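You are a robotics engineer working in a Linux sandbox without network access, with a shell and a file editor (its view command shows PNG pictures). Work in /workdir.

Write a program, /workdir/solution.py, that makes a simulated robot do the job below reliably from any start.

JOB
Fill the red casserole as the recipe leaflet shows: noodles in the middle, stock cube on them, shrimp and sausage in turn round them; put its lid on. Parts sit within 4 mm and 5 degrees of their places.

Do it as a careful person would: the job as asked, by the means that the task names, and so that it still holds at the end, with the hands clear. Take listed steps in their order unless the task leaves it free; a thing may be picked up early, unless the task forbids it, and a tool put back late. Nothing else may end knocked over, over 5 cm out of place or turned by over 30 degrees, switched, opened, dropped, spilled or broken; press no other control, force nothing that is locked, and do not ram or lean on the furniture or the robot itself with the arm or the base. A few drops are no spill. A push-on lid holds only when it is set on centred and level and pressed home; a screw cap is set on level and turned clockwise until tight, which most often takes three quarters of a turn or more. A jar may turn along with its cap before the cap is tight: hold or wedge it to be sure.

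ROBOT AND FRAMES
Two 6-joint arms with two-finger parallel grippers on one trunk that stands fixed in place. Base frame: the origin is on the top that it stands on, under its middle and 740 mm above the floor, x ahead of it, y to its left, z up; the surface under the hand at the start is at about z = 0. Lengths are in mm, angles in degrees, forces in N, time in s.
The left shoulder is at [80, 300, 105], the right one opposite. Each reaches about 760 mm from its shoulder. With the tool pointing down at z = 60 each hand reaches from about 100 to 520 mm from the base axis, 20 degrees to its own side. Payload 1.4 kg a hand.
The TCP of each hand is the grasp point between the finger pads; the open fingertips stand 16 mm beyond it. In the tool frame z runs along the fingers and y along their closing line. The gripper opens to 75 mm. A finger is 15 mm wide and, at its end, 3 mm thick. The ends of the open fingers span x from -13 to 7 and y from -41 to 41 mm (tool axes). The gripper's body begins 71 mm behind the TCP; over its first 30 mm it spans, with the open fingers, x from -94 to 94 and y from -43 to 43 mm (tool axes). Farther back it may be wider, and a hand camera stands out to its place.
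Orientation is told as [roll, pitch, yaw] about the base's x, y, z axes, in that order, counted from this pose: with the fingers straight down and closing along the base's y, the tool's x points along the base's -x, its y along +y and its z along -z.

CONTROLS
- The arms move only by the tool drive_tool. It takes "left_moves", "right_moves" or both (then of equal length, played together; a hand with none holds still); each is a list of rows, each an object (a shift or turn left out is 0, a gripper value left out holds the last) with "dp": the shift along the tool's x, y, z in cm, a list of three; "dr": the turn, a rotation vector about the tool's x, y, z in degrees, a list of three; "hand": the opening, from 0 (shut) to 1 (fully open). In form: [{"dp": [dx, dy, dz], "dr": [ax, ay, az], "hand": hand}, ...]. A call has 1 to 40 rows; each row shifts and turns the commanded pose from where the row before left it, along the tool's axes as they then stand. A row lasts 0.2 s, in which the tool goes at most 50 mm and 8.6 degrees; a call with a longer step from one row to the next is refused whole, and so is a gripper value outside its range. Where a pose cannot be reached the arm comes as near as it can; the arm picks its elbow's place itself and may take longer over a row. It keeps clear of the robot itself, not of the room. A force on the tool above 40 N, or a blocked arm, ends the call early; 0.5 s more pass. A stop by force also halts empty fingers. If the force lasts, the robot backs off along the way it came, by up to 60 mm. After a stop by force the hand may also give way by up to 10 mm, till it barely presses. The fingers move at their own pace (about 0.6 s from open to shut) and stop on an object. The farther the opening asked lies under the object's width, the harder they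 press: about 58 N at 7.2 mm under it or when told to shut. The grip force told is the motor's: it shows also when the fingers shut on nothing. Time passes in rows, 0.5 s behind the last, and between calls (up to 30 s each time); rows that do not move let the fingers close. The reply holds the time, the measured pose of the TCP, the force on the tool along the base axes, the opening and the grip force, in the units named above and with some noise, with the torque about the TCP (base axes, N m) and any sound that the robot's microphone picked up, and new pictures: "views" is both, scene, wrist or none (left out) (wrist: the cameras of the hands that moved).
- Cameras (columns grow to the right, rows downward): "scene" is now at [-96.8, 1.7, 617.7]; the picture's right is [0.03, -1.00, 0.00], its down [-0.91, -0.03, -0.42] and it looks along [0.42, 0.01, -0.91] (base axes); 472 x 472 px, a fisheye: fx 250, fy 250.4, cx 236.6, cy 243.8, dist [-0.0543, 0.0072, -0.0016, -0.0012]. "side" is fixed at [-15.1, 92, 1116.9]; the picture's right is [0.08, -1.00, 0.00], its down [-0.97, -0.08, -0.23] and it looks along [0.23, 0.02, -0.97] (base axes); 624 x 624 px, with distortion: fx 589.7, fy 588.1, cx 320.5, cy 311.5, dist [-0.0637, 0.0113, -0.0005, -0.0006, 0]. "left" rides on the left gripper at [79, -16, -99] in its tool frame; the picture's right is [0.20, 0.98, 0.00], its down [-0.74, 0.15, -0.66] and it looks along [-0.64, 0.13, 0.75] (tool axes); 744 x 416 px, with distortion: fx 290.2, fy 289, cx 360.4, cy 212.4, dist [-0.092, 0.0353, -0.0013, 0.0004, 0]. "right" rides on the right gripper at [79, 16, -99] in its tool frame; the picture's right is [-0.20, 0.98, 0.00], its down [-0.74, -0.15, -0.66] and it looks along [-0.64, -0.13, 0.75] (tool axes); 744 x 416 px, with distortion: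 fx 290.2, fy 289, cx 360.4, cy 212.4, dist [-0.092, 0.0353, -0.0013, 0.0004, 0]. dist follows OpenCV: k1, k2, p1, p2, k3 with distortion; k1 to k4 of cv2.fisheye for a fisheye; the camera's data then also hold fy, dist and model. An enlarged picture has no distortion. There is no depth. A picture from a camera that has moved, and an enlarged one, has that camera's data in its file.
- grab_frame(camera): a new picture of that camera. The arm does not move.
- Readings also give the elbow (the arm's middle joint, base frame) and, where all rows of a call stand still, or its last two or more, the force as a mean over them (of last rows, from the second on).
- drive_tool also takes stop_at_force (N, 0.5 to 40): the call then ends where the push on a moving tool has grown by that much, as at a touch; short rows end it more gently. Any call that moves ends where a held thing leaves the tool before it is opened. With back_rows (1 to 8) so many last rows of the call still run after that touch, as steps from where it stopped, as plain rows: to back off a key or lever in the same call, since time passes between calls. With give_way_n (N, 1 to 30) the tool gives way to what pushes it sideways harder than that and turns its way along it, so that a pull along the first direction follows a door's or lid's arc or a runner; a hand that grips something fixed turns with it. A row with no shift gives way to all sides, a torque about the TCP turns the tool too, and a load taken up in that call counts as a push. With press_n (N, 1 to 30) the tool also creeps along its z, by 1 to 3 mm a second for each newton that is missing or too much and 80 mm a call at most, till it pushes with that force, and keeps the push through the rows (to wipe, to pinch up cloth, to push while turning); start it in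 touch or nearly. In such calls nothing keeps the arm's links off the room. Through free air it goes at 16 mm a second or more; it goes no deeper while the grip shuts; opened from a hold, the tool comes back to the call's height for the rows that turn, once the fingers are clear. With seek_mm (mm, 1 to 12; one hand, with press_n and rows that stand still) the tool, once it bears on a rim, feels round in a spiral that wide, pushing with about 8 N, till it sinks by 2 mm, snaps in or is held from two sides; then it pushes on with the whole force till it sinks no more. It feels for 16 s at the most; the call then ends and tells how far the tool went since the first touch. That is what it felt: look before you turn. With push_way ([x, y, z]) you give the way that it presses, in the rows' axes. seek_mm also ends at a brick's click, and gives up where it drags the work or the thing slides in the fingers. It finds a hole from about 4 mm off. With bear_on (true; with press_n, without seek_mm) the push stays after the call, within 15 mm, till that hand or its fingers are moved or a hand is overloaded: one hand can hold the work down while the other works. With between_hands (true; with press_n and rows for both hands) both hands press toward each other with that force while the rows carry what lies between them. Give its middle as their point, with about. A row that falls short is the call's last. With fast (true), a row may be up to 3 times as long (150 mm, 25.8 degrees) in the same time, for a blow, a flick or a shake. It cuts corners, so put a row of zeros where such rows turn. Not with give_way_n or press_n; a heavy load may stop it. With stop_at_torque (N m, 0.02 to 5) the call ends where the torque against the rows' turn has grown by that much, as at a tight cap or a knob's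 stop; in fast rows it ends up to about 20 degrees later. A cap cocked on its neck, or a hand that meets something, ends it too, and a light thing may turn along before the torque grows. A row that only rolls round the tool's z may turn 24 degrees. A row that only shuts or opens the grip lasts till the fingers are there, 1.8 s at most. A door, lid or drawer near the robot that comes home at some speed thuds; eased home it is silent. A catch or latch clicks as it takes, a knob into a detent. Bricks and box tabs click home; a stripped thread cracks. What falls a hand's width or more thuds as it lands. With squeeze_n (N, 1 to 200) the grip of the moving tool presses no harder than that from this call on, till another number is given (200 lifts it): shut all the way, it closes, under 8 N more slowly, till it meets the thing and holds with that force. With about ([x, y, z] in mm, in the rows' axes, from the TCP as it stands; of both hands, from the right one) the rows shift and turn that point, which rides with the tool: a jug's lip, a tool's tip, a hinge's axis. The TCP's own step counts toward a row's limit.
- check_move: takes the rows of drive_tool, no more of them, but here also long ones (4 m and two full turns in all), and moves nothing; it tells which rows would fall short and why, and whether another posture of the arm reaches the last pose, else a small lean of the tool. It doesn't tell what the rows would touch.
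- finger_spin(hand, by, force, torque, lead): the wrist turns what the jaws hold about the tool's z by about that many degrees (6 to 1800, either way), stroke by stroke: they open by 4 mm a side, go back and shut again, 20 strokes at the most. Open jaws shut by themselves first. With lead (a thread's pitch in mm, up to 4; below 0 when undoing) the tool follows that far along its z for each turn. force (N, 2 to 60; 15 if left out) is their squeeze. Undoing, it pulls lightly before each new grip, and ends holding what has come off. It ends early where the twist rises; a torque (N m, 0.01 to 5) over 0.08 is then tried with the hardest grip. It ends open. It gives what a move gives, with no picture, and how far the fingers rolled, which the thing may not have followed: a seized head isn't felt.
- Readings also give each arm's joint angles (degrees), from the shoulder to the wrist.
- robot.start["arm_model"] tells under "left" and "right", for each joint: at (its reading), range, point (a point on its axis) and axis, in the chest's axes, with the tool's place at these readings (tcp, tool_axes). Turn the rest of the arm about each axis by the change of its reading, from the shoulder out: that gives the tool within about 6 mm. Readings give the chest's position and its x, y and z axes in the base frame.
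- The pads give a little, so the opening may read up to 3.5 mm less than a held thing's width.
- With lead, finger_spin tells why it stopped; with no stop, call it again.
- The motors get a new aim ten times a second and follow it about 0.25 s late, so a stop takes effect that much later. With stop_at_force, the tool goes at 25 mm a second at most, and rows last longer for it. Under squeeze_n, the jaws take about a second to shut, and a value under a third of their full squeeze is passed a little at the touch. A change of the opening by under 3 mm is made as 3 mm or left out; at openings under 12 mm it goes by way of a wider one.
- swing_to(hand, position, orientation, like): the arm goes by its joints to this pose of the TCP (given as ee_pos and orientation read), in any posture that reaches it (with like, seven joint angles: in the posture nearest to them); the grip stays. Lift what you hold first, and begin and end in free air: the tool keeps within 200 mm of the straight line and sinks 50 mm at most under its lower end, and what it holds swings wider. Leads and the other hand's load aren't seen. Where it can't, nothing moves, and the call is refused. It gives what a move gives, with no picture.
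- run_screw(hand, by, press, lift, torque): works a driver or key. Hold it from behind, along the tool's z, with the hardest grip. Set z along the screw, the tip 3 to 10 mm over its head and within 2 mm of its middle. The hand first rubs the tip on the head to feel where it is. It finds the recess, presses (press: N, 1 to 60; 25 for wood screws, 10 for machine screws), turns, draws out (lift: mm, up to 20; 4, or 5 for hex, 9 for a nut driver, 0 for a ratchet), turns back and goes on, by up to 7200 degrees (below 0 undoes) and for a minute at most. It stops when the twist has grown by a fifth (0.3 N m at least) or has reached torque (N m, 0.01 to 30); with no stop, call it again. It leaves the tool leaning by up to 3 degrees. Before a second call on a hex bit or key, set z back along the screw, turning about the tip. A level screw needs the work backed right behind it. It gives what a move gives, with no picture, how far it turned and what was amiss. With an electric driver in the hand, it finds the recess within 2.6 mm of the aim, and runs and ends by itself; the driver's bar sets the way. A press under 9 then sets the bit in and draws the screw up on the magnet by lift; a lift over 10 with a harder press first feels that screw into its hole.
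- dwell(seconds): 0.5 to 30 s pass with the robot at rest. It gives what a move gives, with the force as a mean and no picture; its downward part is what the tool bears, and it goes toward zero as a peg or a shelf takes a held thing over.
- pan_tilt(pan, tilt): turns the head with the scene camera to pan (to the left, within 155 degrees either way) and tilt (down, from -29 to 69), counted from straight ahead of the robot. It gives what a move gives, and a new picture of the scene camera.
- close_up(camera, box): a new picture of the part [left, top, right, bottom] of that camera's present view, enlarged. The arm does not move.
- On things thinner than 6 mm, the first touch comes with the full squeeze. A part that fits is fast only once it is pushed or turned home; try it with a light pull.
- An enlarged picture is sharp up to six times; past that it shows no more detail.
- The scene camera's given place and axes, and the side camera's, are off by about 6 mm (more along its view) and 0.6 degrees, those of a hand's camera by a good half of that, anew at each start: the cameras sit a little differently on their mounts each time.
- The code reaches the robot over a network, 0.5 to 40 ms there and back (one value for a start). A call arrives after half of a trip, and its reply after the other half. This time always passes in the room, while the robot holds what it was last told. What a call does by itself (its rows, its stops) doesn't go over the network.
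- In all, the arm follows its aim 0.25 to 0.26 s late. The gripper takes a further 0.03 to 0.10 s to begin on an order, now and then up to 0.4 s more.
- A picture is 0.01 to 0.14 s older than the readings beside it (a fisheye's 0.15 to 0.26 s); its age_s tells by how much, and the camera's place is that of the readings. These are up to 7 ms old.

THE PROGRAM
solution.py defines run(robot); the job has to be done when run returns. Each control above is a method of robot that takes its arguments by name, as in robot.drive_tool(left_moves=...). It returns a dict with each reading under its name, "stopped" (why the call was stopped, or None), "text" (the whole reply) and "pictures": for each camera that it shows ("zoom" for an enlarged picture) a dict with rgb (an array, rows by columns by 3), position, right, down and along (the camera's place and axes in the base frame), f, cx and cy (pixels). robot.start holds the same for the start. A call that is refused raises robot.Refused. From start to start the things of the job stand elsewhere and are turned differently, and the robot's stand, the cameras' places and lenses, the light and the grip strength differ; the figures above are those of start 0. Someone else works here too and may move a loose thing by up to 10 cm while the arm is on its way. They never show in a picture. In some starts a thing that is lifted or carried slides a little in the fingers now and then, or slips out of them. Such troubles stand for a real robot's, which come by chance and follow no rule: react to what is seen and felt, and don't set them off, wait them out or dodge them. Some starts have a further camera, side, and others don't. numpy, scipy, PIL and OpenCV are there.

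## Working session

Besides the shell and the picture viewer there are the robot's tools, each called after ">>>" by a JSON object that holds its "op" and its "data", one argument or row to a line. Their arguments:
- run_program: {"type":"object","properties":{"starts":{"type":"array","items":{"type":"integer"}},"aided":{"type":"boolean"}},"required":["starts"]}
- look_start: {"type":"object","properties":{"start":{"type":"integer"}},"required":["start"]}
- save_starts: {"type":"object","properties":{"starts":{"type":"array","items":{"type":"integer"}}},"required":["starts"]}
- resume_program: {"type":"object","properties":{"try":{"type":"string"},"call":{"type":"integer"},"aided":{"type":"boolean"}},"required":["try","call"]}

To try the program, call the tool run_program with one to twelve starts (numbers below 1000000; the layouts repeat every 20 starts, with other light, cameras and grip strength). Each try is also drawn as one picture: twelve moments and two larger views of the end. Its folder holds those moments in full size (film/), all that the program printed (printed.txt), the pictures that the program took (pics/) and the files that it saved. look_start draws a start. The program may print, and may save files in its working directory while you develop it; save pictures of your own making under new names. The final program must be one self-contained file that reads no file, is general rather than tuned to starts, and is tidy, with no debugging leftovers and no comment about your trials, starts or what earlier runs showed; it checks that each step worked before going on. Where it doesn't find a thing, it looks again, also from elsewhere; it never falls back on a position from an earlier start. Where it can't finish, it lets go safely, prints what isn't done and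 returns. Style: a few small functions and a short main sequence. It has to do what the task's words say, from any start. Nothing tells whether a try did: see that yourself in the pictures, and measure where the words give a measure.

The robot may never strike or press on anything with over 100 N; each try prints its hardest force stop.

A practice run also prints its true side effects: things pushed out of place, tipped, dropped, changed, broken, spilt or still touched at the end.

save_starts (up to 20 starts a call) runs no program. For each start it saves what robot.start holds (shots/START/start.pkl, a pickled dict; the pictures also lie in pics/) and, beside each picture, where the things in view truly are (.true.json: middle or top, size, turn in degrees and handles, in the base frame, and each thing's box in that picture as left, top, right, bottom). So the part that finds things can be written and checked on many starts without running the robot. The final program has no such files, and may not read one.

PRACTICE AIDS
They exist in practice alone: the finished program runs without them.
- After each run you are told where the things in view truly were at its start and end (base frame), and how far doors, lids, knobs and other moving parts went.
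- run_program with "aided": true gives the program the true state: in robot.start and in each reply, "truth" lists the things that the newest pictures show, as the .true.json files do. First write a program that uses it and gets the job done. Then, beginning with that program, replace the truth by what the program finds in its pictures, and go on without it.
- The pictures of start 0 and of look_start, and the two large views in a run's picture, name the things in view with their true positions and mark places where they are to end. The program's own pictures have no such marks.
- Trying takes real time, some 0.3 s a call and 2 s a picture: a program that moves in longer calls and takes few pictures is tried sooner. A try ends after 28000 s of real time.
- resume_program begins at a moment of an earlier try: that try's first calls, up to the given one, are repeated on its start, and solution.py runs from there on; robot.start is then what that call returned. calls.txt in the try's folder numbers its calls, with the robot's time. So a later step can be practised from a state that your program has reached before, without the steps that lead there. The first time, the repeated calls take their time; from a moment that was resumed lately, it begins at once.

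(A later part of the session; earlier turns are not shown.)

```bash
cd /workdir && cat src/f_plan.py src/g_scene.py
```

```text
# ---------------------------------------------------------------- planning

TRAVEL_Z = 125.0
HOVER = 28.0
TAKING_GAP, LEAVING_GAP = 5.5, 3.5     # between each finger and the thing
TOUCHING = 70                          # the cost of a grasp at which the hand has no room left
STAND = [Solid(shift(), (45, 45, 700), 45)] + [
    Solid(shift(60, y, z), half, rounding) for y in (300, -300)
    for z, half, rounding in ((0, (42, 112, 52), 12), (25, (55, 55, 25), 55), (95, (74, 74, 42), 74),
                              (175, (60, 60, 45), 60))]


def hand_points(arm, opening):
    """Points on the gripper in the tool's axes, and the room that each is given for what is not known exactly."""
    points = list(grid((-94, -60, -26, 7), (-43, 0, 43), (-66, -100))) + [(40, 0, -95)]
    points += list(apply(arm.mount, grid((-11, 11), (-11, 11), (0, -22))))
    points += list(np.vstack([circle(32, z, 8) for z in (-135, -180)]) - [44, 0, 0])
    for side, rise in product((1, -1), (0, 6, 13, 20, 28, 36, 44, 52, 60, 68, 75)):
        outer = opening / 2 + np.interp(rise, (0, 28, 75), (3, 5.5, 23))
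        back = np.interp(rise, (0, 53, 71), (-6, -52, -94))
        points += [(x, side * outer, 16 - rise) for x in np.linspace(back, 7, 3)]
    points = np.array(points)
    return points, np.interp(-points[:, 2], (0, 55, 66), (0, 1, 6))


def casserole_distance(pot, points):
    local = apply(inv(pot), points)
    z = np.minimum(local[..., 2], RIM_Z)
    radius = norm(local[..., :2], axis=-1)
    beside = np.maximum(np.interp(z, (FLOOR_Z, RIM_Z), (101, 106.5)) - radius, radius - 113)
    return np.where(local[..., 2] > RIM_Z, np.hypot(np.maximum(beside, 0), local[..., 2] - z), beside)


def room_to(solids, poses, hand, margin):
    points = apply(poses, hand)
    room = np.full(points.shape[:-2], 20.)
    for solid in solids:
        near = (solid.distance(poses[..., :3, 3]) < 230) & (points[..., 2].min(-1) < solid.corners()[:, 2].max() + 20)
        if near.any():
            room[near] = np.minimum(room[near], (solid.distance(points[near]) - margin).min(-1))
    return room


def clearance(arm, scene, poses, opening, without=None):
    """The least room round the hand at each pose. The robot's body is known roughly, so lack of room counts less."""
    hand, margin = hand_points(arm, opening)
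    points = apply(poses, hand)
    as_read = np.nan_to_num(forward(arm.origin, inverse(arm.shoulder, poses) - arm.flaws[2]))
    to_body = room_to(STAND, as_read, hand, 0)
    solids = scene.fixtures() + [thing.solid for thing in scene.things if thing is not without]
    wrist = apply(poses, [[-44, 0, -166]])[..., 0, :2] - arm.shoulder[:2, 3]
    return np.min([(np.minimum(casserole_distance(scene.pot, points), points[..., 2] + 4) - margin).min(-1),
                   room_to(solids, poses, hand, margin), np.maximum(to_body, (to_body + 16) / 3),
                   norm(wrist, axis=-1) - 105], axis=0)


def raised(poses, height):
    """The poses drawn back upward within the plane of the fingers."""
    closing = poses[..., :3, 1]
    way = [0, 0, 1] - closing * closing[..., 2:]
    return shift(*np.moveaxis(way / way[..., 2:] * np.asarray(height)[..., None], -1, 0)) @ poses


def within_reach(arm, poses):
    """Tips the tool outward about its grasp point wherever the arm cannot hold it as asked."""
    poses = poses.copy()
    for _ in range(25):
        short = arm.spare(inverse(arm.shoulder, poses)) < 0
        if not short.any():
            break
        x, y, z = poses[short][:, :3, 3].T
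        pivot = shift(x, y, z) @ turn('z', np.degrees(np.arctan2(y - arm.origin[1, 3], x - arm.origin[0, 3])))
        poses[short] = pivot @ turn('y', -2) @ inv(pivot) @ poses[short]
    return poses


def way_up(arm, poses, heights):
    """The poses at some heights above the given ones, giving the shoulders more room the higher they are."""
    poses = np.array([raised(poses, height) for height in heights])
    x, y, z = np.moveaxis(poses[..., :3, 3], -1, 0)
    x, y = x - 60, y - np.copysign(300, y)
    stretch = np.maximum(np.interp(z, (52, 105), (80, 175)) / np.hypot(x, y) - 1, 0)
    return within_reach(arm, shift(x * stretch, y * stretch) @ poses)


def column(arm, pose, top=TRAVEL_Z):
    """The joint angles on the way up from a pose."""
    return inverse(arm.shoulder, way_up(arm, pose, np.linspace(0, max(top - pose[2, 3], 0), 9)))


def travel(arm, scene, goal, step=40):
    """Goes over everything to the given joint angles, drawn in at either end where the way is not free."""
    def drawn_in(joints):
        return np.r_[joints[0], -10, 85, np.clip(joints[1:4].sum() - 75, 40, 84), joints[4:]]

    def route(corners):
        path = np.vstack([np.linspace(a, b, 8)[1:] for a, b in zip(corners, corners[1:])])
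        poses = forward(arm.shoulder, path)
        poses[:, 2, 3] = np.maximum(poses[:, 2, 3], min(TRAVEL_Z, poses[-1, 2, 3], arm.pose[2, 3]))
        poses = within_reach(arm, poses)
        path = inverse(arm.shoulder, poses)
        room = clearance(arm, scene, poses[:-1], arm.opening).min() if arm.spare(path).min() > -3 else -99
        return min(room, 15), path

    start = arm.joints
    ways = ([], [drawn_in(start)], [drawn_in(goal)], [drawn_in(start), drawn_in(goal)])
    room, path = max((route([start, *way, goal]) for way in ways), key=lambda option: option[0])
    if room < 0:
        raise Trouble(f'the {arm.name} arm has no free way')
    arm.follow(path, step)


def rise(arm, top=TRAVEL_Z):
    for _ in range(3):
        try:
            if arm.pose[2, 3] < top - 8:
                arm.follow(column(arm, arm.pose, top)[1:], 14)
            return
        except Hindered:
            arm.back_away()


def park(arm, scene):
    if np.abs(arm.joints - arm.parked).max() > 9:
        rise(arm)
        travel(arm, scene, arm.parked)


@dataclass(eq=False)
class Grasp:
    pose: np.ndarray     # of the tool in the thing's axes
    width: float
    cost: float = 0


@cache
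def grasps(kind, rough=False):
    """Ways to hold a thing: the fingers close across it and are tipped about the closing line."""
    options = []
    yaws = kind.grip_yaws + kind.rough_yaws * rough
    leans = (0, -8, 8) if kind is SAUSAGE else (0,)
    for yaw, tilt, lean in product(yaws, (0, -12, 12, -20, 20, -28, 28, -34, -41, -47), leans):
        points = apply(turn('z', -yaw), np.vstack(kind.pieces))
        low, high = points[:, 1].min(), points[:, 1].max()
        width = min(high - low, 75 - 2 * TAKING_GAP)
        middle = (points[points[:, 1] < low + .7].mean(0) + points[points[:, 1] > high - .7].mean(0)) / 2
        hand = turn('x', lean) @ turn('y', 180 + tilt) @ shift(x=4 * np.sin(np.radians(tilt)))
        foot = apply(hand, grid((-6, 7), (-width / 2 - 4, width / 2 + 4), (16,)))[:, 2].min()
        back = (kind.tip_gap - kind.half[2] - foot) / hand[2, 2]
        pose = turn('z', yaw) @ shift(middle[0], (low + high) / 2) @ hand @ shift(z=back)
        askew = abs((yaw + 45) % 90 - 45)
        options.append(Grasp(pose, width, (tilt / 20) ** 2 + abs(lean) * .7 + askew / 5 + 8 * (yaw in kind.rough_yaws)))
    return options


def grasp_costs(arm, scene, frames, options, gap, thing):
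    """How awkward each grasp is at each of the thing's frames, with the fingers `gap` off its sides."""
    poses = frames[:, None] @ np.array([grasp.pose for grasp in options])
    level_up_to = 60 if thing and thing.kind is KNOB else HOVER / 2
    spare = np.minimum(*(arm.spare(inverse(arm.shoulder, raised(poses, height))) for height in (0, level_up_to)))
    costs = np.full(spare.shape, np.inf)
    for width in {round(grasp.width) for grasp in options}:
        live = (spare > 1) & (poses[..., 2, 2] < -.6) & [round(grasp.width) == width for grasp in options]
        if live.any():
            ladder = way_up(arm, poses[live], (0, HOVER, 60, 95))
            room = clearance(arm, scene, ladder, width + 2 * gap, thing)
            free = (arm.spare(inverse(arm.shoulder, ladder)).min(0) >= 0) & (room[1:].min(0) > 0) & (room[0] > -9)
            costs[live] = np.where(free, 40 * np.exp(-room.min(0) / 2.5) + 6 * np.exp(-spare[live] / 4), np.inf)
    return costs + (slant(poses @ DOWN) / 40) ** 2


def overhead(arm, scene, point, distances=(230, 260, 300), bearings=(25, 0)):
    """The cost of the posture that shows a point most nearly from above, and that posture."""
    oblique, spin, distance, bearing = grid(range(-30, 50, 5), range(-90, 91, 30), distances, bearings).T
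    swing = np.degrees(np.arctan2(point[1] - arm.origin[1, 3], point[0] - arm.origin[0, 3]))
    sight = shift(*point) @ turn('z', swing) @ turn('y', 180 - oblique) @ turn('z', spin) @ shift(z=-distance)
    poses = sight @ turn('y', bearing) @ turn('x', 7 * arm.side) @ shift(*-arm.lens[:3, 3])
    joints = inverse(arm.shoulder, poses)
    good = (arm.spare(joints) > 2) & (poses[:, 2, 3] > TRAVEL_Z - 15)
    good[good] = clearance(arm, scene, poses[good], 75) > 12
    costs = np.where(good, np.abs(oblique) + distance / 20 + np.abs(spin) / 15 - bearing / 2 + 12, np.inf)
    return costs.min(), joints[costs.argmin()]


@dataclass(eq=False)
class Move:
    cost: float
    thing: Thing
    arm: Arm
    frame: np.ndarray    # the thing's pose, turned as the grasp takes it
    grasp: Grasp
    goal: np.ndarray     # where that frame is to be set down

    @property
    def tool(self):
        return self.frame @ self.grasp.pose

    @property
    def opening(self):
        return self.grasp.width + 2 * TAKING_GAP

    @cached_property
    def allowed(self):
        return self.arm.allowed(column(self.arm, self.tool)[::-1], self.opening)


@dataclass(eq=False)
class Load:
    thing: Thing
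    hold: np.ndarray     # its pose in the tool's axes
    width: float
    origin: np.ndarray   # where it was taken from


def possible_moves(arm, scene, thing, goals, onward=0, rough=False):
    """The least awkward ways for an arm to take a thing to one of some goals, each of which has a further cost."""
    options, frames = grasps(thing.kind, rough), thing.pose @ alike(thing.kind)
    taking = grasp_costs(arm, scene, frames, options, TAKING_GAP, thing) + [grasp.cost for grasp in options]
    tools = frames[:, None] @ np.array([grasp.pose for grasp in options])
    for move in thing.failed:
        taking += 3 + (move.arm is arm) * (8 + 25 * ((tools[..., :3, :3] * move.tool[:3, :3]).sum((2, 3)) > 2.85))
    order = taking.min(0).argsort()[:np.clip(np.isfinite(taking.min(0)).sum(), 1, 60)]
    options, taking = [options[number] for number in order], taking[:, order]
    leaving = grasp_costs(arm, scene, goals, options, LEAVING_GAP, thing) + np.reshape(onward, (-1, 1))
    costs = taking + leaving.min(0) + overhead(arm, scene, thing.middle)[0] / 8 + 10 * (1 - thing.quality)
    return [Move(costs[way, number], thing, arm, frames[way], options[number], goals[leaving[:, number].argmin()])
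            for way, number in zip(*np.unravel_index(costs.argsort(None)[:90], costs.shape))
            if costs[way, number] < np.inf]


def free_spots(scene, thing, count=4):
    """Roomy places on the board or the table, neither too near the robot nor too far, as poses of their ground."""
    points = grid(range(150, 460, 15), np.arange(-130, 330, 15) + scene.board[1, 3], (10,))
    solids = STAND + scene.walls + [other.solid for other in scene.things if other is not thing]
    solids += [Solid(pose, (radius, radius, 99), radius) for pose, radius in ((scene.pot, 140), (scene.lid, 120))]
    room = np.min([solid.distance(points) for solid in solids], axis=0) - max(thing.kind.half)
    off_edge = np.abs(Solid(scene.board, BOARD[:2] + (999,)).distance(points)) - max(thing.kind.half)
    worth = np.minimum(room, 35) + 3 * np.minimum(off_edge - 8, 0) - norm(points[:, :2] - [290, -20], axis=1) / 12
    spots = []
    for _ in range(count):
        best = points[np.where(room > 8, worth, worth - 999).argmax()]
        spots.append(shift(*best[:2], scene.ground(best, thing.kind)))
        worth = worth - 999 * (norm(points - best, axis=1) < 60)
    return np.array(spots)


def resting(kind, spots, tipped=0):
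    """The poses, by spot and in twelve turns, of a thing that is tipped about its y and just touches the ground."""
    lowest = apply(turn('y', tipped), np.vstack(kind.pieces))[:, 2].min() if tipped else -kind.half[2]
    return spots[:, None] @ turn('z', np.arange(0, 360, 30)) @ shift(z=-lowest) @ turn('y', tipped)


def detours(arms, movers, scene, thing, goals):
    """Moves to a free spot, from which the thing is easier to take on; a fallen thing is stood up there if it can be."""
    kind, spots = thing.kind, free_spots(scene, thing)
    options, frames = grasps(kind.family), resting(kind.family, spots).reshape(-1, 4, 4)
    onward = np.min([(grasp_costs(arm, scene, frames, options, TAKING_GAP, thing)
                      + grasp_costs(arm, scene, goals, options, LEAVING_GAP, thing).min(0)).min(1)
                     for arm in arms], axis=0).reshape(len(spots), -1, 12 // np.gcd(12, kind.family.turns))
    onward = np.broadcast_to(onward.min((1, 2) if kind.upright else 1, keepdims=True), onward.shape).ravel()
    ways = ((-64, 15), (64, 15), (-56, 30), (56, 30), (0, 70)) if kind.upright else ((0, 15),)
    stops = np.vstack([resting(kind, spots, tipped).reshape(-1, 4, 4) for tipped, _ in ways])
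    costs = np.concatenate([onward + cost for _, cost in ways])
    return [move for arm in movers for move in possible_moves(arm, scene, thing, stops, costs, rough=True)]


def choose_move(arms, movers, scene, things, goals):
    """The best move of one of the things by one of the movers: straight to a goal if that is easy, else a detour."""
    def best(limit):
        return next((move for move in sorted(moves, key=lambda move: move.cost)
                     if move.cost < limit and move.allowed), None)

    moves = [move for thing, arm in product(things, movers) if not thing.kind.upright
             for move in possible_moves(arm, scene, thing, goals)]
    if not best(45) and things[0].kind is not KNOB:
        moves += [move for thing in things for move in detours(arms, movers, scene, thing, goals)]
    if not best(np.inf):
        raise Trouble(f'the {things[0].kind.name} is out of reach')
    return best(np.inf)


# ---------------------------------------------------------------- the survey by the head's camera

PLAN = np.stack(np.meshgrid(np.arange(-100, 900, 2.), np.arange(-750, 850, 2.), 0, indexing='ij'), -1)[:, :, 0]
BOARD = (150, 100, 4.5)
CASSEROLE = lathe((108, 0), (115, RIM_Z))


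def from_above(view, image, z):
    return np.nan_to_num(view.sample(image, PLAN + [0, 0, z]))


def paleness(view):
    """0 on the wooden table, 1 on what is white, grey or black."""
    blue = view.logs @ np.float32([0, -1, 1])
    table = view.sample(blue, PLAN[20:140:4, 200:600:4])
    return np.clip((blue - np.nanpercentile(table, 30)) / .1 - .4, 0, 1)


def locate(*looks, yaws=(0,)):
    """The pose at which some plan views best show their patterns of 1 and -1."""
    offsets = np.arange(-190, 191, 2)
    local = grid(offsets, offsets, [0]).reshape(len(offsets), -1, 3)
    options = []
    for yaw in yaws:
        scores = 0
        for plan, pattern in looks:
            template = np.float32(pattern(apply(turn('z', -yaw), local)))
            template /= np.where(template > 0, (template > 0).sum(), (template < 0).sum())
            scores += cv2.filter2D(plan, -1, template, borderType=cv2.BORDER_CONSTANT)
        _, score, _, (column, row) = cv2.minMaxLoc(scores)
        options.append((score, shift(*PLAN[row, column]) @ turn('z', yaw)))
    return max(options, key=lambda option: option[0])[1]


def ring(radius, width):
    def pattern(points):
        inward = radius - norm(points, axis=-1)
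        return 1. * (np.abs(inward) < width / 2) - ((inward > width) & (inward < width + 20))
    return pattern


def dot(points):
    radius = norm(points, axis=-1)
    return 1. * (radius < 13) - ((radius > 24) & (radius < 50))


def slab(points):
    distance = Solid(shift(), BOARD[:2] + (99,)).distance(points)
    return 1. * ((distance < 0) & (distance > -25)) - ((distance > 0) & (distance < 14))


def find_casserole(wide, look):
    """The casserole's pose from its red rim and its handles."""
    pot = locate((from_above(wide, np.clip(wide.warmth / .2, 0, 1), RIM_Z), ring(RIM_RADIUS, 6)))
    view = look(apply(pot, circle(160, RIM_Z)))
    spins = turn('z', np.arange(-180, 0, 2))
    darkness = np.nanmean(view.sample(handle_image(view), apply(pot @ spins, handle_marks()[0])), axis=1)
    pot, marks = fit_casserole(view, pot @ spins[np.nanargmax(darkness)], 10, [10, 10, 6, .4, .4, 4])
    if marks.shape[1] < 60:
        raise Trouble('the casserole is not in sight')
    return pot


def find_leaflets(wide, pot, board):
    """The leaning leaflets and the wall, from where the bare table ends, and the wall's x."""
    plain, pale = from_above(wide, np.abs(wide.warmth) < .05, 0) > .5, from_above(wide, paleness(wide), 0) > .5
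    wood, paper = np.uint8(plain & ~pale), plain & pale
    _, labels, stats, _ = cv2.connectedComponentsWithStats(cv2.morphologyEx(wood, cv2.MORPH_OPEN, np.ones((4, 4))))
    x, y = PLAN[:, 0, 0], PLAN[0, :, 1]
    far = (((labels > 0) & (stats[labels, cv2.CC_STAT_AREA] > 700)) * x[:, None]).max(0)
    foot = np.percentile(far[np.abs(y - pot[1, 3]) < 170], 80)
    gap = (paper[(x > foot + 8) & (x < foot + 24)].mean(0) < .4) & (np.abs(y - board[1, 3]) < 190)
    gap = cv2.morphologyEx(np.uint8(gap), cv2.MORPH_OPEN, np.ones((25, 1))).ravel() > 0
    if not gap.any():
        return [leaning(foot, -900, 900)], foot
    wall = np.percentile(far[gap], 70)
    return [leaning(foot, y[gap].max(), 900), leaning(foot, -900, y[gap].min()),
            Solid(shift(wall + 50), (50, 900, 400))], wall


def leaning(foot, right, left):
    return Solid(shift(foot, (right + left) / 2) @ turn('y', 27.5) @ shift(60, 0, 153), (60, (left - right) / 2, 153))


class Scene:
    """Where everything is. Heights count from what the casserole stands on."""

    def __init__(self, robot):
        self.robot = robot
        self.head = camera_pose(robot.pan_tilt(pan=0, tilt=55)['pictures']['scene'])
        self.correction, self.things = np.eye(4), []
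        self.vantage = None      # the arm that last looked into the casserole, from how far, and its correction
        wide = self.look()
        seen = find_casserole(wide, self.look)
        self.correction = shift(z=-seen[2, 3])
        self.pot = levelled(self.correction @ seen)
        wide = self.look()
        self.find_board_and_lid(wide)
        self.walls, self.depth = find_leaflets(wide, self.pot, self.board)
        unsurveyed = self.board[1, 3] - 500, self.lid[1, 3] + 350
        self.walls += [Solid(shift(500, y), (370, 200, height)) for y, height in zip(unsurveyed, (170, 100))]

    def look(self, points=None):
        picture = close_up(self.robot, 'scene', self.correction @ self.head, points)
        return View(picture, self.correction @ camera_pose(picture))

    def find_board_and_lid(self, wide):
        pale, dark = paleness(wide), np.clip(-wide.contrast([1, 0, 0]) / .6 - .3, 0, 1)
        self.board = locate((from_above(wide, pale * (dark < .15), 9), slab), yaws=range(-12, 13, 2))
        self.lid = locate((from_above(wide, np.maximum(pale, np.minimum(2 * dark, 1)), 12), ring(LID_RADIUS - 5, 9)),
                          (from_above(wide, dark, KNOB_Z), dot))

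    def inside(self, point):
        return norm(point[:2] - self.pot[:2, 3]) < RIM_RADIUS

    def contents(self):
        return [thing for thing in self.things if self.inside(thing.middle)]

    def ground(self, point, kind):
        """The height of what a thing at this point stands on."""
        if kind is KNOB:
            return KNOB_Z - KNOB.half[2] + SEAT_Z * (norm(point[:2] - self.pot[:2, 3]) < 2 * RIM_RADIUS - 30)
        if self.inside(point):
            below = [thing.solid.distance([[*point[:2], thing.middle[2]]]) < 3
                     for thing in self.contents() if thing.kind is NOODLES and kind is not NOODLES]
            return FLOOR_Z + 2 * NOODLES.half[2] * any(below)
        beyond_board = Solid(self.board, BOARD[:2] + (999,)).distance([point])[0]
        return BOARD[2] * (int(beyond_board < 0) + int(beyond_board < .7 * min(kind.half[:2])))

    def unhidden(self, view, thing):
        """The view without the parts in which other things or the casserole's wall may hide a thing."""
        blocks = [shape for other in self.things for shape in other.shapes(1.5)
                  if other is not thing and other.middle[2] + other.kind.half[2] > thing.middle[2]]
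        if not self.inside(thing.middle):
            blocks.append(apply(self.pot, CASSEROLE))
        elif not self.inside(view.pose[:3, 3]) and thing.middle[2] < RIM_Z:
            view.clear &= view.silhouette([apply(self.pot, circle(RIM_RADIUS - 5, RIM_Z))])
        view.clear &= ~view.silhouette(blocks)
        return view

    def fixtures(self):
        """What the hand keeps clear of, besides the loose things and the casserole's wall."""
        handles = [Solid(self.pot @ shift(0, y, HANDLE_Z), (37, 21, 8), 10) for y in (131, -131)]
        return self.walls + handles + [Solid(self.board, BOARD[:2] + (5,)),
                                       Solid(self.lid, (LID_RADIUS, LID_RADIUS, 32), LID_RADIUS)]

    def new_things(self, view, known):
        """The things on the table that a view shows whole, besides those known."""
        hidden = [wall.corners() for wall in self.walls] + [apply(self.pot, CASSEROLE)]
        hidden += [shape for thing in known for shape in thing.shapes(2)]
        found = find_things(view, view.clear & ~view.silhouette(hidden), self.ground)
        return [thing for thing in found if view.shows(np.vstack(thing.shapes(8))).all()]

    def scan(self, y, known):
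        """Adds the things on a strip of the table to those known."""
        for near in (60, (self.depth - 20) / 2):
            view = self.look(grid((near, near + (self.depth + 20) / 2), (y - 190, y + 190), (15,)))
            known = known + self.new_things(view, known)
        return known

    def follow_casserole(self, wide):
        """Notes where the casserole is now; tells whether it has been moved."""
        pot = levelled(find_casserole(wide, self.look))
        pot = min(pot @ turn('z', [0, 180]), key=lambda pose: difference(pose, self.pot)[1]) @ shift(z=-pot[2, 3])
        if np.less(difference(pot, self.pot), (3, 2)).all():
            return False
        for thing in self.contents():
            thing.pose = pot @ inv(self.pot) @ thing.pose
        self.pot = pot
        return True

    def survey(self):
        """Finds the things on the table anew; those that have not moved keep what the hands have learnt of them."""
        wide, contents = self.look(), self.contents()
        self.follow_casserole(wide)
        self.find_board_and_lid(wide)
        found = []
        for y in self.board[1, 3] + np.array([-45, 250, 530, -200]):
            found = self.scan(y, found)
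            families = [thing.kind.family for thing in found + contents]
            if all(families.count(kind) >= len(places) for kind, places in RECIPE):
                break
        for number, thing in enumerate(found):
            thing.surveyed = thing.pose
            for old in self.things:
                if old.kind.family is thing.kind.family and old.surveyed is not None:
                    if norm((old.surveyed - thing.pose)[:2, 3]) < 2.5:
                        found[number] = old
        self.things = found + contents
```

```bash
cd /workdir && cat src/h_moves.py src/i_main.py src/z_debug.py; cat b.sh build.sh s.sh ed.py
```

```text
# ---------------------------------------------------------------- looking with the hands

def around(point, radius):
    return point + grid((-radius, radius), (-radius, radius), (-radius / 3, radius / 3))


def look_down(arm, scene, point, radius, distances=(230, 260, 300)):
    cost, joints = overhead(arm, scene, point, distances)
    if cost == np.inf:
        raise Trouble(f'the {arm.name} hand has no view from above')
    rise(arm)
    if arm.opening < 70:
        arm.grip(75)
    travel(arm, scene, joints)
    return arm.look(around(point, radius))


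def best_placed(arms, scene, point, at_hand=None):
    """The arm with the best view of a point from high above; the other one is parked."""
    chosen = min(arms, key=lambda arm: overhead(arm, scene, point, (330,))[0] + 8 * (arm is not at_hand))
    for arm in arms:
        if arm is not chosen:
            park(arm, scene)
    return chosen


def casserole_in(view, scene):
    """The casserole's pose in a hand's view, which has to be about where it is believed to be."""
    pot, marks = fit_casserole(view, scene.pot, 12, [5, 5, 2, .3, .3, 1.5])
    print('  ring', untwist(inv(scene.pot) @ pot).round(1), marks.shape[1])  # DEBUG
    if marks.shape[1] < 20 or np.greater(difference(pot, scene.pot), (6, 3)).any():
        raise Trouble('the casserole is not where it was')
    return pot


def refit(view, thing, reach):
    """Corrects the pose of a thing that lies level; tells whether it is there."""
    pose, quality = fit_thing([view], thing.kind, thing.pose, [4, 4, .4, .3, .3, 8], reach)
    if quality > .5:
        thing.pose, thing.quality = pose, quality
    return quality > .5


def inspect(arms, scene, at_hand=None):
    """Looks into the casserole, from a second height if need be, and measures each thing in it."""
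    middle, expected = scene.pot[:3, 3], scene.contents()
    arm = best_placed(arms, scene, middle, at_hand)
    for distance in (330, 290):
        view = look_down(arm, scene, middle, 125, (distance,))
        correction = scene.pot @ inv(casserole_in(view, scene))
        view.pose = correction @ view.pose
        found = [thing for thing in expected if refit(view, thing, 7)]
        if len(found) < len(expected) or not at_hand:
            free = view.silhouette([apply(scene.pot, circle(RIM_RADIUS - 6, RIM_Z))]) & view.clear
            free &= ~view.silhouette([shape for thing in found for shape in thing.shapes(2)])
            found += find_things(view, free, scene.ground)
        if len(found) >= len(expected):
            break
    scene.things = [thing for thing in scene.things if thing not in expected] + found
    scene.vantage = arm, distance, correction
    for thing in found:
        view = arm.look(around(thing.middle, max(thing.kind.half) + 8))
        view.pose = correction @ view.pose
        refit(scene.unhidden(view, thing), thing, 4)


def search(arms, scene, kind):
    """Looks with the hands for things that the head does not see: all round the casserole and over the board."""
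    spots = [*apply(scene.pot, circle(165, 15, 6)), *apply(scene.board, grid((0, -120, 150, 280), (0, -120), (15,)))]
    for spot in spots:
        arm = best_placed(arms, scene, spot)
        if overhead(arm, scene, spot, (330,))[0] < np.inf:
            view = look_down(arm, scene, spot, 130, (330,))
            scene.things += scene.new_things(view, scene.things)
        found = [thing for thing in scene.things if thing.kind.family is kind and not scene.inside(thing.middle)]
        if found:
            park(arm, scene)
            return found
    raise Trouble(f'no {kind.name} is to be seen')


def size_up(arm, scene, thing):
    """Looks down on a thing, and corrects its pose and those of its neighbours."""
    view = look_down(arm, scene, thing.middle, max(thing.kind.half) + 40)
    before = thing.middle
    starts = guesses(view, thing.kind.family, before, 16, scene.ground)
    kind, pose, quality = recognise([view], [(thing.kind, thing.pose)] + starts)
    print('  size', kind.name, (pose[:3, 3] - before).round(1), round(quality, 2))  # DEBUG
    if quality < .4:
        raise Trouble(f'the {kind.name} is not where it was')
    thing.kind, thing.pose, thing.quality = kind, pose, quality
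    for other in scene.things:
        if other is not thing and norm(other.middle - before) < 100 and not scene.inside(other.middle):
            guess = shift(*(thing.middle - before)[:2]) @ other.pose
            pose, quality = fit_thing([view], other.kind, guess, [6, 6, .5, .2, .2, 10], 9)
            if quality > .5:
                other.pose = pose
    return view


# ---------------------------------------------------------------- handling

def hover(arm, scene, tool, opening):
    """Brings the hand, opened as far as given, to just above a tool pose."""
    path = column(arm, raised(tool, HOVER))
    rise(arm)
    travel(arm, scene, path[-1])
    arm.grip(opening)
    arm.follow(path[-2::-1], 14)
    with suppress(Hindered):
        arm.settle(raised(tool, HOVER), 2)


def descend(arm, tool, pause=3):
    """Goes down to a tool pose, taking aim once more at a height above it."""
    try:
        arm.line(raised(tool, pause + 2))
        arm.settle(raised(tool, pause), 2 if pause < 5 else 1)
        arm.settle(tool)
    except Hindered:
        if norm((arm.pose - tool)[:3, 3] * [1, 1, .6]) > 4.5:
            raise


def reach_for(arms, scene, move, goals):
    """Brings the hand over a thing, measures it from two sides and plans anew until the plan holds."""
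    arm, thing = move.arm, move.thing
    top = size_up(arm, scene, thing)
    for _ in range(4):
        move = choose_move(arms, [arm], scene, [thing], goals)
        hover(arm, scene, move.tool, move.opening)
        near = arm.look(around(thing.middle, max(thing.kind.half) + 16))
        views, planned = [scene.unhidden(view, thing) for view in (top, near)], thing.kind
        others = [guess for guess in guesses(top, planned.family, thing.middle, 5, scene.ground)
                  if guess[0] is not planned]
        kind, pose, quality = recognise(views, [(planned, thing.pose)] + others)
        frame = nearest_alike(kind, pose, move.frame)
        print('  hover', kind.name, bool(kind.upright), untwist(inv(move.frame) @ frame).round(1), 'tilt', slant(pose).round(), 'q', round(quality, 2), 'cost', round(move.cost), 'tool', slant(move.tool @ DOWN).round())  # DEBUG
        if quality < .4:
            raise Trouble(f'the {kind.name} is not where it was')
        if kind.turns > 4 and slant(pose) < 5:
            frame = shift(*(frame - move.frame)[:3, 3]) @ move.frame
        thing.kind, thing.pose = kind, pose
        if kind is planned and np.less(difference(frame, move.frame), (6, 8)).all():
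            if grasp_costs(arm, scene, frame[None], [move.grasp], TAKING_GAP, thing).min() < TOUCHING:
                return replace(move, frame=frame)
    raise Trouble(f'the fingers have no room beside the {thing.kind.name}')


def take(scene, move):
    """Grips the thing below the hand and checks the grip."""
    arm, thing, grasp = move.arm, move.thing, move.grasp
    descend(arm, move.tool)
    arm.grip(0, squeeze_n=thing.kind.squeeze)
    print('  grip', round(arm.opening, 1), 'of', round(grasp.width, 1), 'left', untwist(inv(move.tool) @ arm.pose).round(1))  # DEBUG
    if not 2 * min(thing.kind.half[:2]) - 7 < arm.opening < grasp.width + 3:
        arm.grip(move.opening)
        raise Trouble(f'the fingers missed the {thing.kind.name}')
    hold = inv(arm.pose) @ move.frame
    hold[1, 3] = inv(grasp.pose)[1, 3]
    arm.load = Load(thing, hold, arm.opening, move.frame)
    scene.things = [other for other in scene.things if other is not thing]


def check_load(arm, view):
    """Notes whether the load has slid in the fingers; a small change is put down to the picture."""
    load = arm.load
    if arm.opening < load.width - 9:
        raise Trouble(f'the {load.thing.kind.name} has slipped out')
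    pose, quality = fit_thing([view], load.thing.kind, arm.pose @ load.hold, [4, 4, 3, 5, 5, 5], 9)
    print('  held', untwist(inv(load.hold) @ inv(arm.pose) @ pose).round(1), round(quality, 2), round(arm.opening, 1))  # DEBUG
    if quality > .6 and np.greater(difference(pose, arm.pose @ load.hold), (6, 10)).any():
        print('  SLID')  # DEBUG
        load.hold = inv(arm.pose) @ pose


def set_down(arm, scene, goal, error):
    """Carries the load to a pose, allowing for the error with which the arm meets it, and lets go of it there."""
    load, kind = arm.load, arm.load.thing.kind
    top, aim = TRAVEL_Z + 40 * (kind is KNOB), about(goal, error)
    rise(arm, top)
    travel(arm, scene, column(arm, aim @ inv(load.hold), top)[-1], 25)
    view = arm.look()
    check_load(arm, view)
    if scene.inside(goal[:3, 3]):
        casserole_in(view, scene)
    if grasp_costs(arm, scene, goal[None], [Grasp(inv(load.hold), load.width)], 0, None).min() > TOUCHING:
        raise Trouble(f'the {kind.name} sits too badly in the fingers')
    tool = aim @ inv(load.hold)
    arm.follow(column(arm, raised(tool, HOVER * .6), top)[-2::-1], 12)
    descend(arm, tool, 11 if kind is KNOB else 3)
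    print('  down', untwist(inv(aim) @ arm.pose @ load.hold).round(1), 'error', untwist(error)[[0, 1, 5]].round(1))  # DEBUG

    let_go(arm)
    scene.things.append(Thing(kind, goal))


def let_go(arm):
    arm.load = None
    arm.grip(min(arm.opening + 2 * LEAVING_GAP + 1, 75))
    arm.line(raised(arm.pose, HOVER / 2), 8)
    rise(arm)


def put_aside(arm, scene):
    """Sets the load down on a free spot, or else where it was taken from."""
    load = arm.load
    goals = np.array([load.origin])
    if load.thing.kind is not KNOB:
        goals = np.vstack([resting(load.thing.kind, free_spots(scene, load.thing)).reshape(-1, 4, 4), goals])
    costs = grasp_costs(arm, scene, goals, [Grasp(inv(load.hold), load.width)], LEAVING_GAP, None)
    tool = shift(z=1) @ (goals[costs.argmin()] if costs.min() < TOUCHING else load.origin) @ inv(load.hold)
    top = TRAVEL_Z + 40 * (load.thing.kind is KNOB)
    path = column(arm, tool, top)
    rise(arm, top)
    travel(arm, scene, path[-1], 25)
    arm.follow(path[-2::-1], 10)
    let_go(arm)


def clear_away(arms, scene):
    """Frees the hands, whatever they were doing, and parks them."""
    for arm, _ in product(arms, range(3)):
        try:
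            if arm.load and arm.opening > 8:
                put_aside(arm, scene)
            arm.load = None
            park(arm, scene)
        except Trouble as trouble:
            print('While clearing away:', trouble)
            with suppress(Trouble):
                arm.back_away()


def transfer(arms, scene, things, goals):
    """Takes one of the things to one of the goals, or nearer to that. The arms are parked at first.

    A thing in the casserole is known better than the arm meets it, so it is moved by just what it lacks.
    """
    move = choose_move(arms, arms, scene, things, goals)
    print(' move', move.thing.kind.name, move.thing.middle.round(), move.arm.name, round(move.cost), '->', move.goal[:3, 3].round(), slant(move.goal).round())  # DEBUG
    known, error = move.thing.pose, np.eye(4)
    try:
        move = reach_for(arms, scene, move, goals)
        take(scene, move)
    except Trouble:
        move.thing.failed.append(move)
        raise
    known = nearest_alike(move.thing.kind, known, move.frame)
    if scene.inside(known[:3, 3]) and np.less(difference(known, move.frame), (8, 9)).all():
        error = shift(*(move.frame - known)[:2, 3]) @ turn('z', heading(move.frame @ inv(known)))
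    set_down(move.arm, scene, move.goal, error)
    return move


def push_home(arms, scene, thing, place):
    """Pushes a noodle block toward its place with the shut fingers, where it sticks out most; gives the arm, if any."""
    now = inv(place) @ nearest_alike(NOODLES, thing.pose, place)
    faces = [turn('z', yaw) @ shift(along, depth) for yaw, depth, alongs in
             ((90, 23, (-30, 0, 30)), (-90, 23, (-30, 0, 30)), (0, 45, (0,)), (180, 45, (0,))) for along in alongs]
    proud = np.array([(inv(face) @ now @ face)[1, 3] for face in faces])
    worth = proud * [1.3 if min(np.abs(face[:2, 3])) < 1 else 1 for face in faces]
    for number in np.argsort(-worth)[:3]:
        end = place @ faces[number] @ shift(y=FINGER_BACK)
        frames = end @ shift(y=proud[number] + 4) @ alike(BLADE)
        costs = np.array([grasp_costs(arm, scene, frames, grasps(BLADE), 0, None) for arm in arms])
        if proud[number] > 1 and costs.min() < TOUCHING:
            which, way, tilt = np.unravel_index(costs.argmin(), costs.shape)
            arm, blade = arms[which], alike(BLADE)[way] @ grasps(BLADE)[tilt].pose
            print(' push', arm.name, faces[number][:2, 3].round(), proud[number].round(1), costs.min().round())  # DEBUG
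            start = frames[way] @ grasps(BLADE)[tilt].pose
            hover(arm, scene, start, 0)
            descend(arm, start)
            arm.line(end @ shift(y=1.2) @ blade, 3)
            arm.settle(end @ blade)
            arm.line(start, 6)
            rise(arm)
            thing.pose = place @ faces[number] @ shift(y=-proud[number]) @ inv(faces[number]) @ now
            return arm
    return None


# ---------------------------------------------------------------- the job

def misfit(thing, place):
    """How far a thing is from a place, as a share of what the job allows."""
    offset = inv(place) @ nearest_alike(thing.kind, thing.pose, place)
    askew = 0 if thing.kind is SAUSAGE else abs(heading(offset))
    return max(norm(offset[:2, 3]) / 4, askew / 5, slant(offset) / 10, 9 * bool(thing.kind.upright))


def open_step(scene, limits):
    """The first kind in the recipe that is not yet in place: the numbers of its open places, and the things for them."""
    for kind, places in RECIPE:
        spare, numbers = [thing for thing in scene.things if thing.kind.family is kind], []
        for number, place in enumerate(scene.pot @ places):
            good = [thing for thing in spare if misfit(thing, place) < limits[kind, number]]
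            if good:
                spare.remove(good[0])
                limits[kind, number] = max(limits[kind, number], .8)
            else:
                numbers.append(number)
        if numbers:
            return kind, numbers, spare
    return None


def fill_one(arms, scene, limits, kind, numbers, spare):
    """Puts right a thing that lies wrongly in the casserole, or else fetches the next one."""
    places = scene.pot @ dict(RECIPE)[kind][numbers]
    strays = [thing for thing in spare if scene.inside(thing.middle)]
    paired = kind is NOODLES and sum(thing.kind is NOODLES for thing in scene.contents()) > len(strays[:1])
    if strays:
        thing, nearest = min(product(strays, range(len(places))), key=lambda pair: misfit(pair[0], places[pair[1]]))
        spare, places = [thing], places[[nearest]]
        limits[kind, numbers[nearest]] += .04
        pusher = paired and misfit(thing, places[0]) < 4 and push_home(arms, scene, thing, places[0])
        if pusher:
            return inspect(arms, scene, pusher)
    if paired:     # a finger needs room between the two blocks
        places = shift(*(places[:, :3, 3] - scene.pot[:3, 3]).T * [[.38], [.38], [0]]) @ places
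    move = transfer(arms, scene, spare or search(arms, scene, kind), np.vstack(places[:, None] @ alike(kind)))
    if strays or scene.inside(move.goal[:3, 3]):
        inspect(arms, scene, move.arm)


def fill(arms, scene):
    limits = {(kind, number): .6 for kind, places in RECIPE for number in range(len(places))}
    troubles, unsure = 0, False
    for _ in range(60):
        try:
            clear_away(arms, scene)
            scene.survey()
            if unsure:
                inspect(arms, scene)
                clear_away(arms, scene)
            unsure, step = False, open_step(scene, limits)
            print(' '.join(f'{t.kind.name[:2]}{min(misfit(t, p) for p in scene.pot @ dict(RECIPE)[t.kind.family]):.2f}' for t in scene.contents() if t.kind.family in dict(RECIPE)))  # DEBUG
            if not step:
                return
            fill_one(arms, scene, limits, *step)
        except Trouble as trouble:
            print('Looking again:', trouble)
            troubles, unsure = troubles + 1, True
            if troubles > 14:
                raise
    raise Trouble('the parts did not all come to their places')


def knob_on_casserole(scene, seat):
    """The lid's knob as it is seen from where the filling was measured, or None if it is not over the casserole."""
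    arm, distance, correction = scene.vantage
    view = look_down(arm, scene, scene.pot[:3, 3], 125, (distance,))
    view.pose = correction @ view.pose
    knob = Thing(*recognise([view], guesses(view, KNOB, seat[:3, 3], 60, scene.ground)))
    view = arm.look(around(knob.middle, 28))
    view.pose = correction @ view.pose
    return knob if refit(view, knob, 4) else None


def put_lid_on(arms, scene):
    for attempt in range(8):
        try:
            clear_away(arms, scene)
            seat = scene.pot @ shift(z=SEAT_Z + KNOB_Z)
            knob = knob_on_casserole(scene, seat) if attempt else None
            print(' lid', knob and ((knob.pose - seat)[:3, 3], knob.quality))  # DEBUG
            if knob and norm((knob.pose - seat)[:2, 3]) < 2 + .15 * attempt:
                return
            clear_away(arms, scene)
            if not knob:
                scene.survey()
                knob, seat = Thing(KNOB, scene.lid @ shift(z=KNOB_Z)), scene.pot @ shift(z=SEAT_Z + KNOB_Z)
            scene.things = [thing for thing in scene.things if thing.kind is not KNOB]
            transfer(arms, scene, [knob], seat @ shift(z=-1.5) @ alike(KNOB))
        except Trouble as trouble:
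            print('Looking again:', trouble)
    raise Trouble('the lid is not seated')


def calibrated(arms, scene):
    """The arms that could be calibrated, each in a time in which the casserole stood still."""
    ready = []
    for arm, _ in product(arms, range(3)):
        if arm not in ready:
            try:
                calibrate(arm, scene)
                ready.append(arm)
            except Trouble as trouble:
                print('Looking again:', trouble)
            clear_away(arms, scene)
            if scene.follow_casserole(scene.look()) and arm in ready:
                ready.remove(arm)
            if arm not in ready:
                arm.flaws = FLAWS.copy()
    if not ready:
        raise Trouble('no arm could be calibrated')
    return ready


def run(robot):
    arms, scene = [Arm(robot, 'left'), Arm(robot, 'right')], None
    try:
        for arm in arms:
            arm.follow([arm.parked * [0, 1, 1, 1, 1, 1], arm.parked])
        scene = Scene(robot)
        ready = calibrated(arms, scene)
        fill(ready, scene)
        put_lid_on(ready, scene)
        print('The casserole is filled and its lid is on.')
    except (Trouble, robot.Refused) as trouble:
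        print('Not done:', trouble)
    if scene:
        clear_away(arms, scene)


# ---------------------------------------------------------------- DEBUG harness
import builtins, pickle, sys, time, traceback
np.set_printoptions(precision=1, suppress=True, linewidth=200)
CALLS, NOTES, LOG, LINES = [], [], [], []
STATE = dict(n=0, clock=0, scene=None, truth=None, now=None, pot=None)
NAMES = {'shrimp': 'boiled shrimp', 'sausage': 'smoked sausage chunk', 'noodle block': 'half noodle block', 'stock cube': 'stock cube', 'lid': 'casserole lid'}
def TRUE(kind, pose):
    """True pose of the nearest such thing relative to a believed one: dx dy dz dyaw tilt."""
    found = [t for t in STATE['now'] or [] if t['name'] == NAMES.get(kind.name)]
    if not found or STATE['pot'] is None: return '-'
    pot = shift(*STATE['pot']['centre'][:2]) @ turn('z', STATE['pot']['yaw'])
    mine = STATE['scene'].pot
    frame = mine @ inv(min(pot @ turn('z', [0, 180]), key=lambda p: difference(p, mine)[1]))
    poses = [(frame @ shift(*t['centre']) @ turn('z', t['yaw']) @ shift(z=23 * (kind is KNOB)), t['tilt']) for t in found]
    true, tilt = min(poses, key=lambda p: norm((p[0] - pose)[:3, 3]))
    period = 360 / kind.turns
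    yaw = 0 if kind.turns > 4 else (heading(true) - heading(pose) + period / 2) % period - period / 2
    return '<%.1f %.1f %.1f %.0f t%d>' % (*(true - pose)[:3, 3], yaw, tilt)
def NOTE(tag, **more):
    NOTES.append(dict(n=STATE['n'], tag=tag, **more))
def print(*a):
    text = re.sub(r'-?0\.(?=[ \]])', '0', re.sub(r' +', ' ', ' '.join(map(str, a)))).replace('[ ', '[').replace(' ]', ']')
    LINES.append(f"[{STATE['n']} {STATE['clock']:.0f}] {text}")
class Spy:
    def __init__(s, robot): s.r = robot; s.start = robot.start; s.Refused = robot.Refused
    def __getattr__(s, name):
        def f(**k):
            STATE['n'] += 1
            r = getattr(s.r, name)(**k)
            STATE['clock'] = r.get('clock', STATE['clock'])
            if name == 'close_up': STATE['truth'] = r.get('truth')
            if r.get('truth') is not None: STATE['now'] = r['truth']
            for t in r.get('truth') or []:
                if t['name'] == 'red casserole': STATE['pot'] = t
            CALLS.append((STATE['n'], name, STATE['clock'], r.get('truth'), {x: r.get(x) for x in ('left_opening', 'right_opening', 'left_force', 'right_force', 'left_joint angles', 'right_joint angles')}))
            return r
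        return f
def _log(view, **more):
    sc = STATE['scene']; names = [f.name for f in traceback.extract_stack()[-6:-2]]
    kd = lambda k: (k.name, bool(k.upright))
    LOG.append(dict(n=STATE['n'], by=names, pose=view.pose, focal=view.focal, centre=view.centre, truth=STATE['truth'], pot=getattr(sc, 'pot', None),
                    board=getattr(sc, 'board', None), lid=getattr(sc, 'lid', None), things=[(kd(t.kind), t.pose) for t in sc.things], **more))
    return view
_look, _slook, _run = Arm.look, Scene.look, run
def look(self, points=None):
    v = _look(self, points)
    return _log(v, arm=self.name, tool=self.pose, opening=self.opening, at=None if points is None else points.mean(0), motors=self.motors, flaws=self.flaws.copy(), mount=self.mount,
                load=self.load and ((self.load.thing.kind.name, bool(self.load.thing.kind.upright)), self.load.hold))
def slook(self, points=None):
    STATE['scene'] = self
    return _log(_slook(self, points), arm=None)
Arm.look, Scene.look = look, slook
def run(robot):
    try:
        _run(Spy(robot))
    except Exception:
        builtins.print(traceback.format_exc()[-700:])
        print(traceback.format_exc())
    open('dbg.txt', 'w').write('\n'.join(LINES) + '\n')
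    builtins.print('cpu', round(time.process_time()), 'again', sum('Looking again' in l for l in LINES), [l for l in LINES if 'done' in l or 'filled' in l][-1:])
    pickle.dump(LOG, open('log.pkl', 'wb')); pickle.dump((CALLS, NOTES), open('calls.pkl', 'wb'))
#!/bin/bash
cd /workdir; ./build.sh src/[a-i]_*.py src/z_debug.py && python3 -m pyflakes solution.py 2>/dev/null | grep -v "redefinition\|multiple"; date
#!/bin/bash
# usage: build.sh extra-files...   (core parts + given files -> solution.py)
cd /workdir; cat "$@" > solution.py; python3 -c "import ast;ast.parse(open('solution.py').read())"
#!/bin/bash
# short log of a run: s.sh RUN [from to]
f=runs/$1/dbg.txt; [ -f $f ] || f=runs/$1/printed.txt
awk -v a=${2:-0} -v b=${3:-99999} '{n=substr($1,2)+0; if(n>=a&&n<=b) print}' $f | sed -E 's/^\[([0-9]+) [0-9]+\]/\1/; s/ +/ /g; s/\[ /[/g; s/ \]/]/g; s/noodle block/noodle/; s/stock cube/cube/; s/-0\. /0 /g; s/-0\.\]/0]/g; s/\. / /g; s/\.\]/]/g' | cut -c1-${W:-170}
def sub(f,a,b,n=1):
    f='/workdir/src/'+f if '/' not in f else f
    s=open(f).read();assert s.count(a)>=1,(f,a);open(f,'w').write(s.replace(a,b) if n==0 else s.replace(a,b,n))
def between(f,a,b,new):
    f='/workdir/src/'+f if '/' not in f else f
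    s=open(f).read();i=s.index(a);j=s.index(b,i) if b else len(s);open(f,'w').write(s[:i]+new+s[j:])
```

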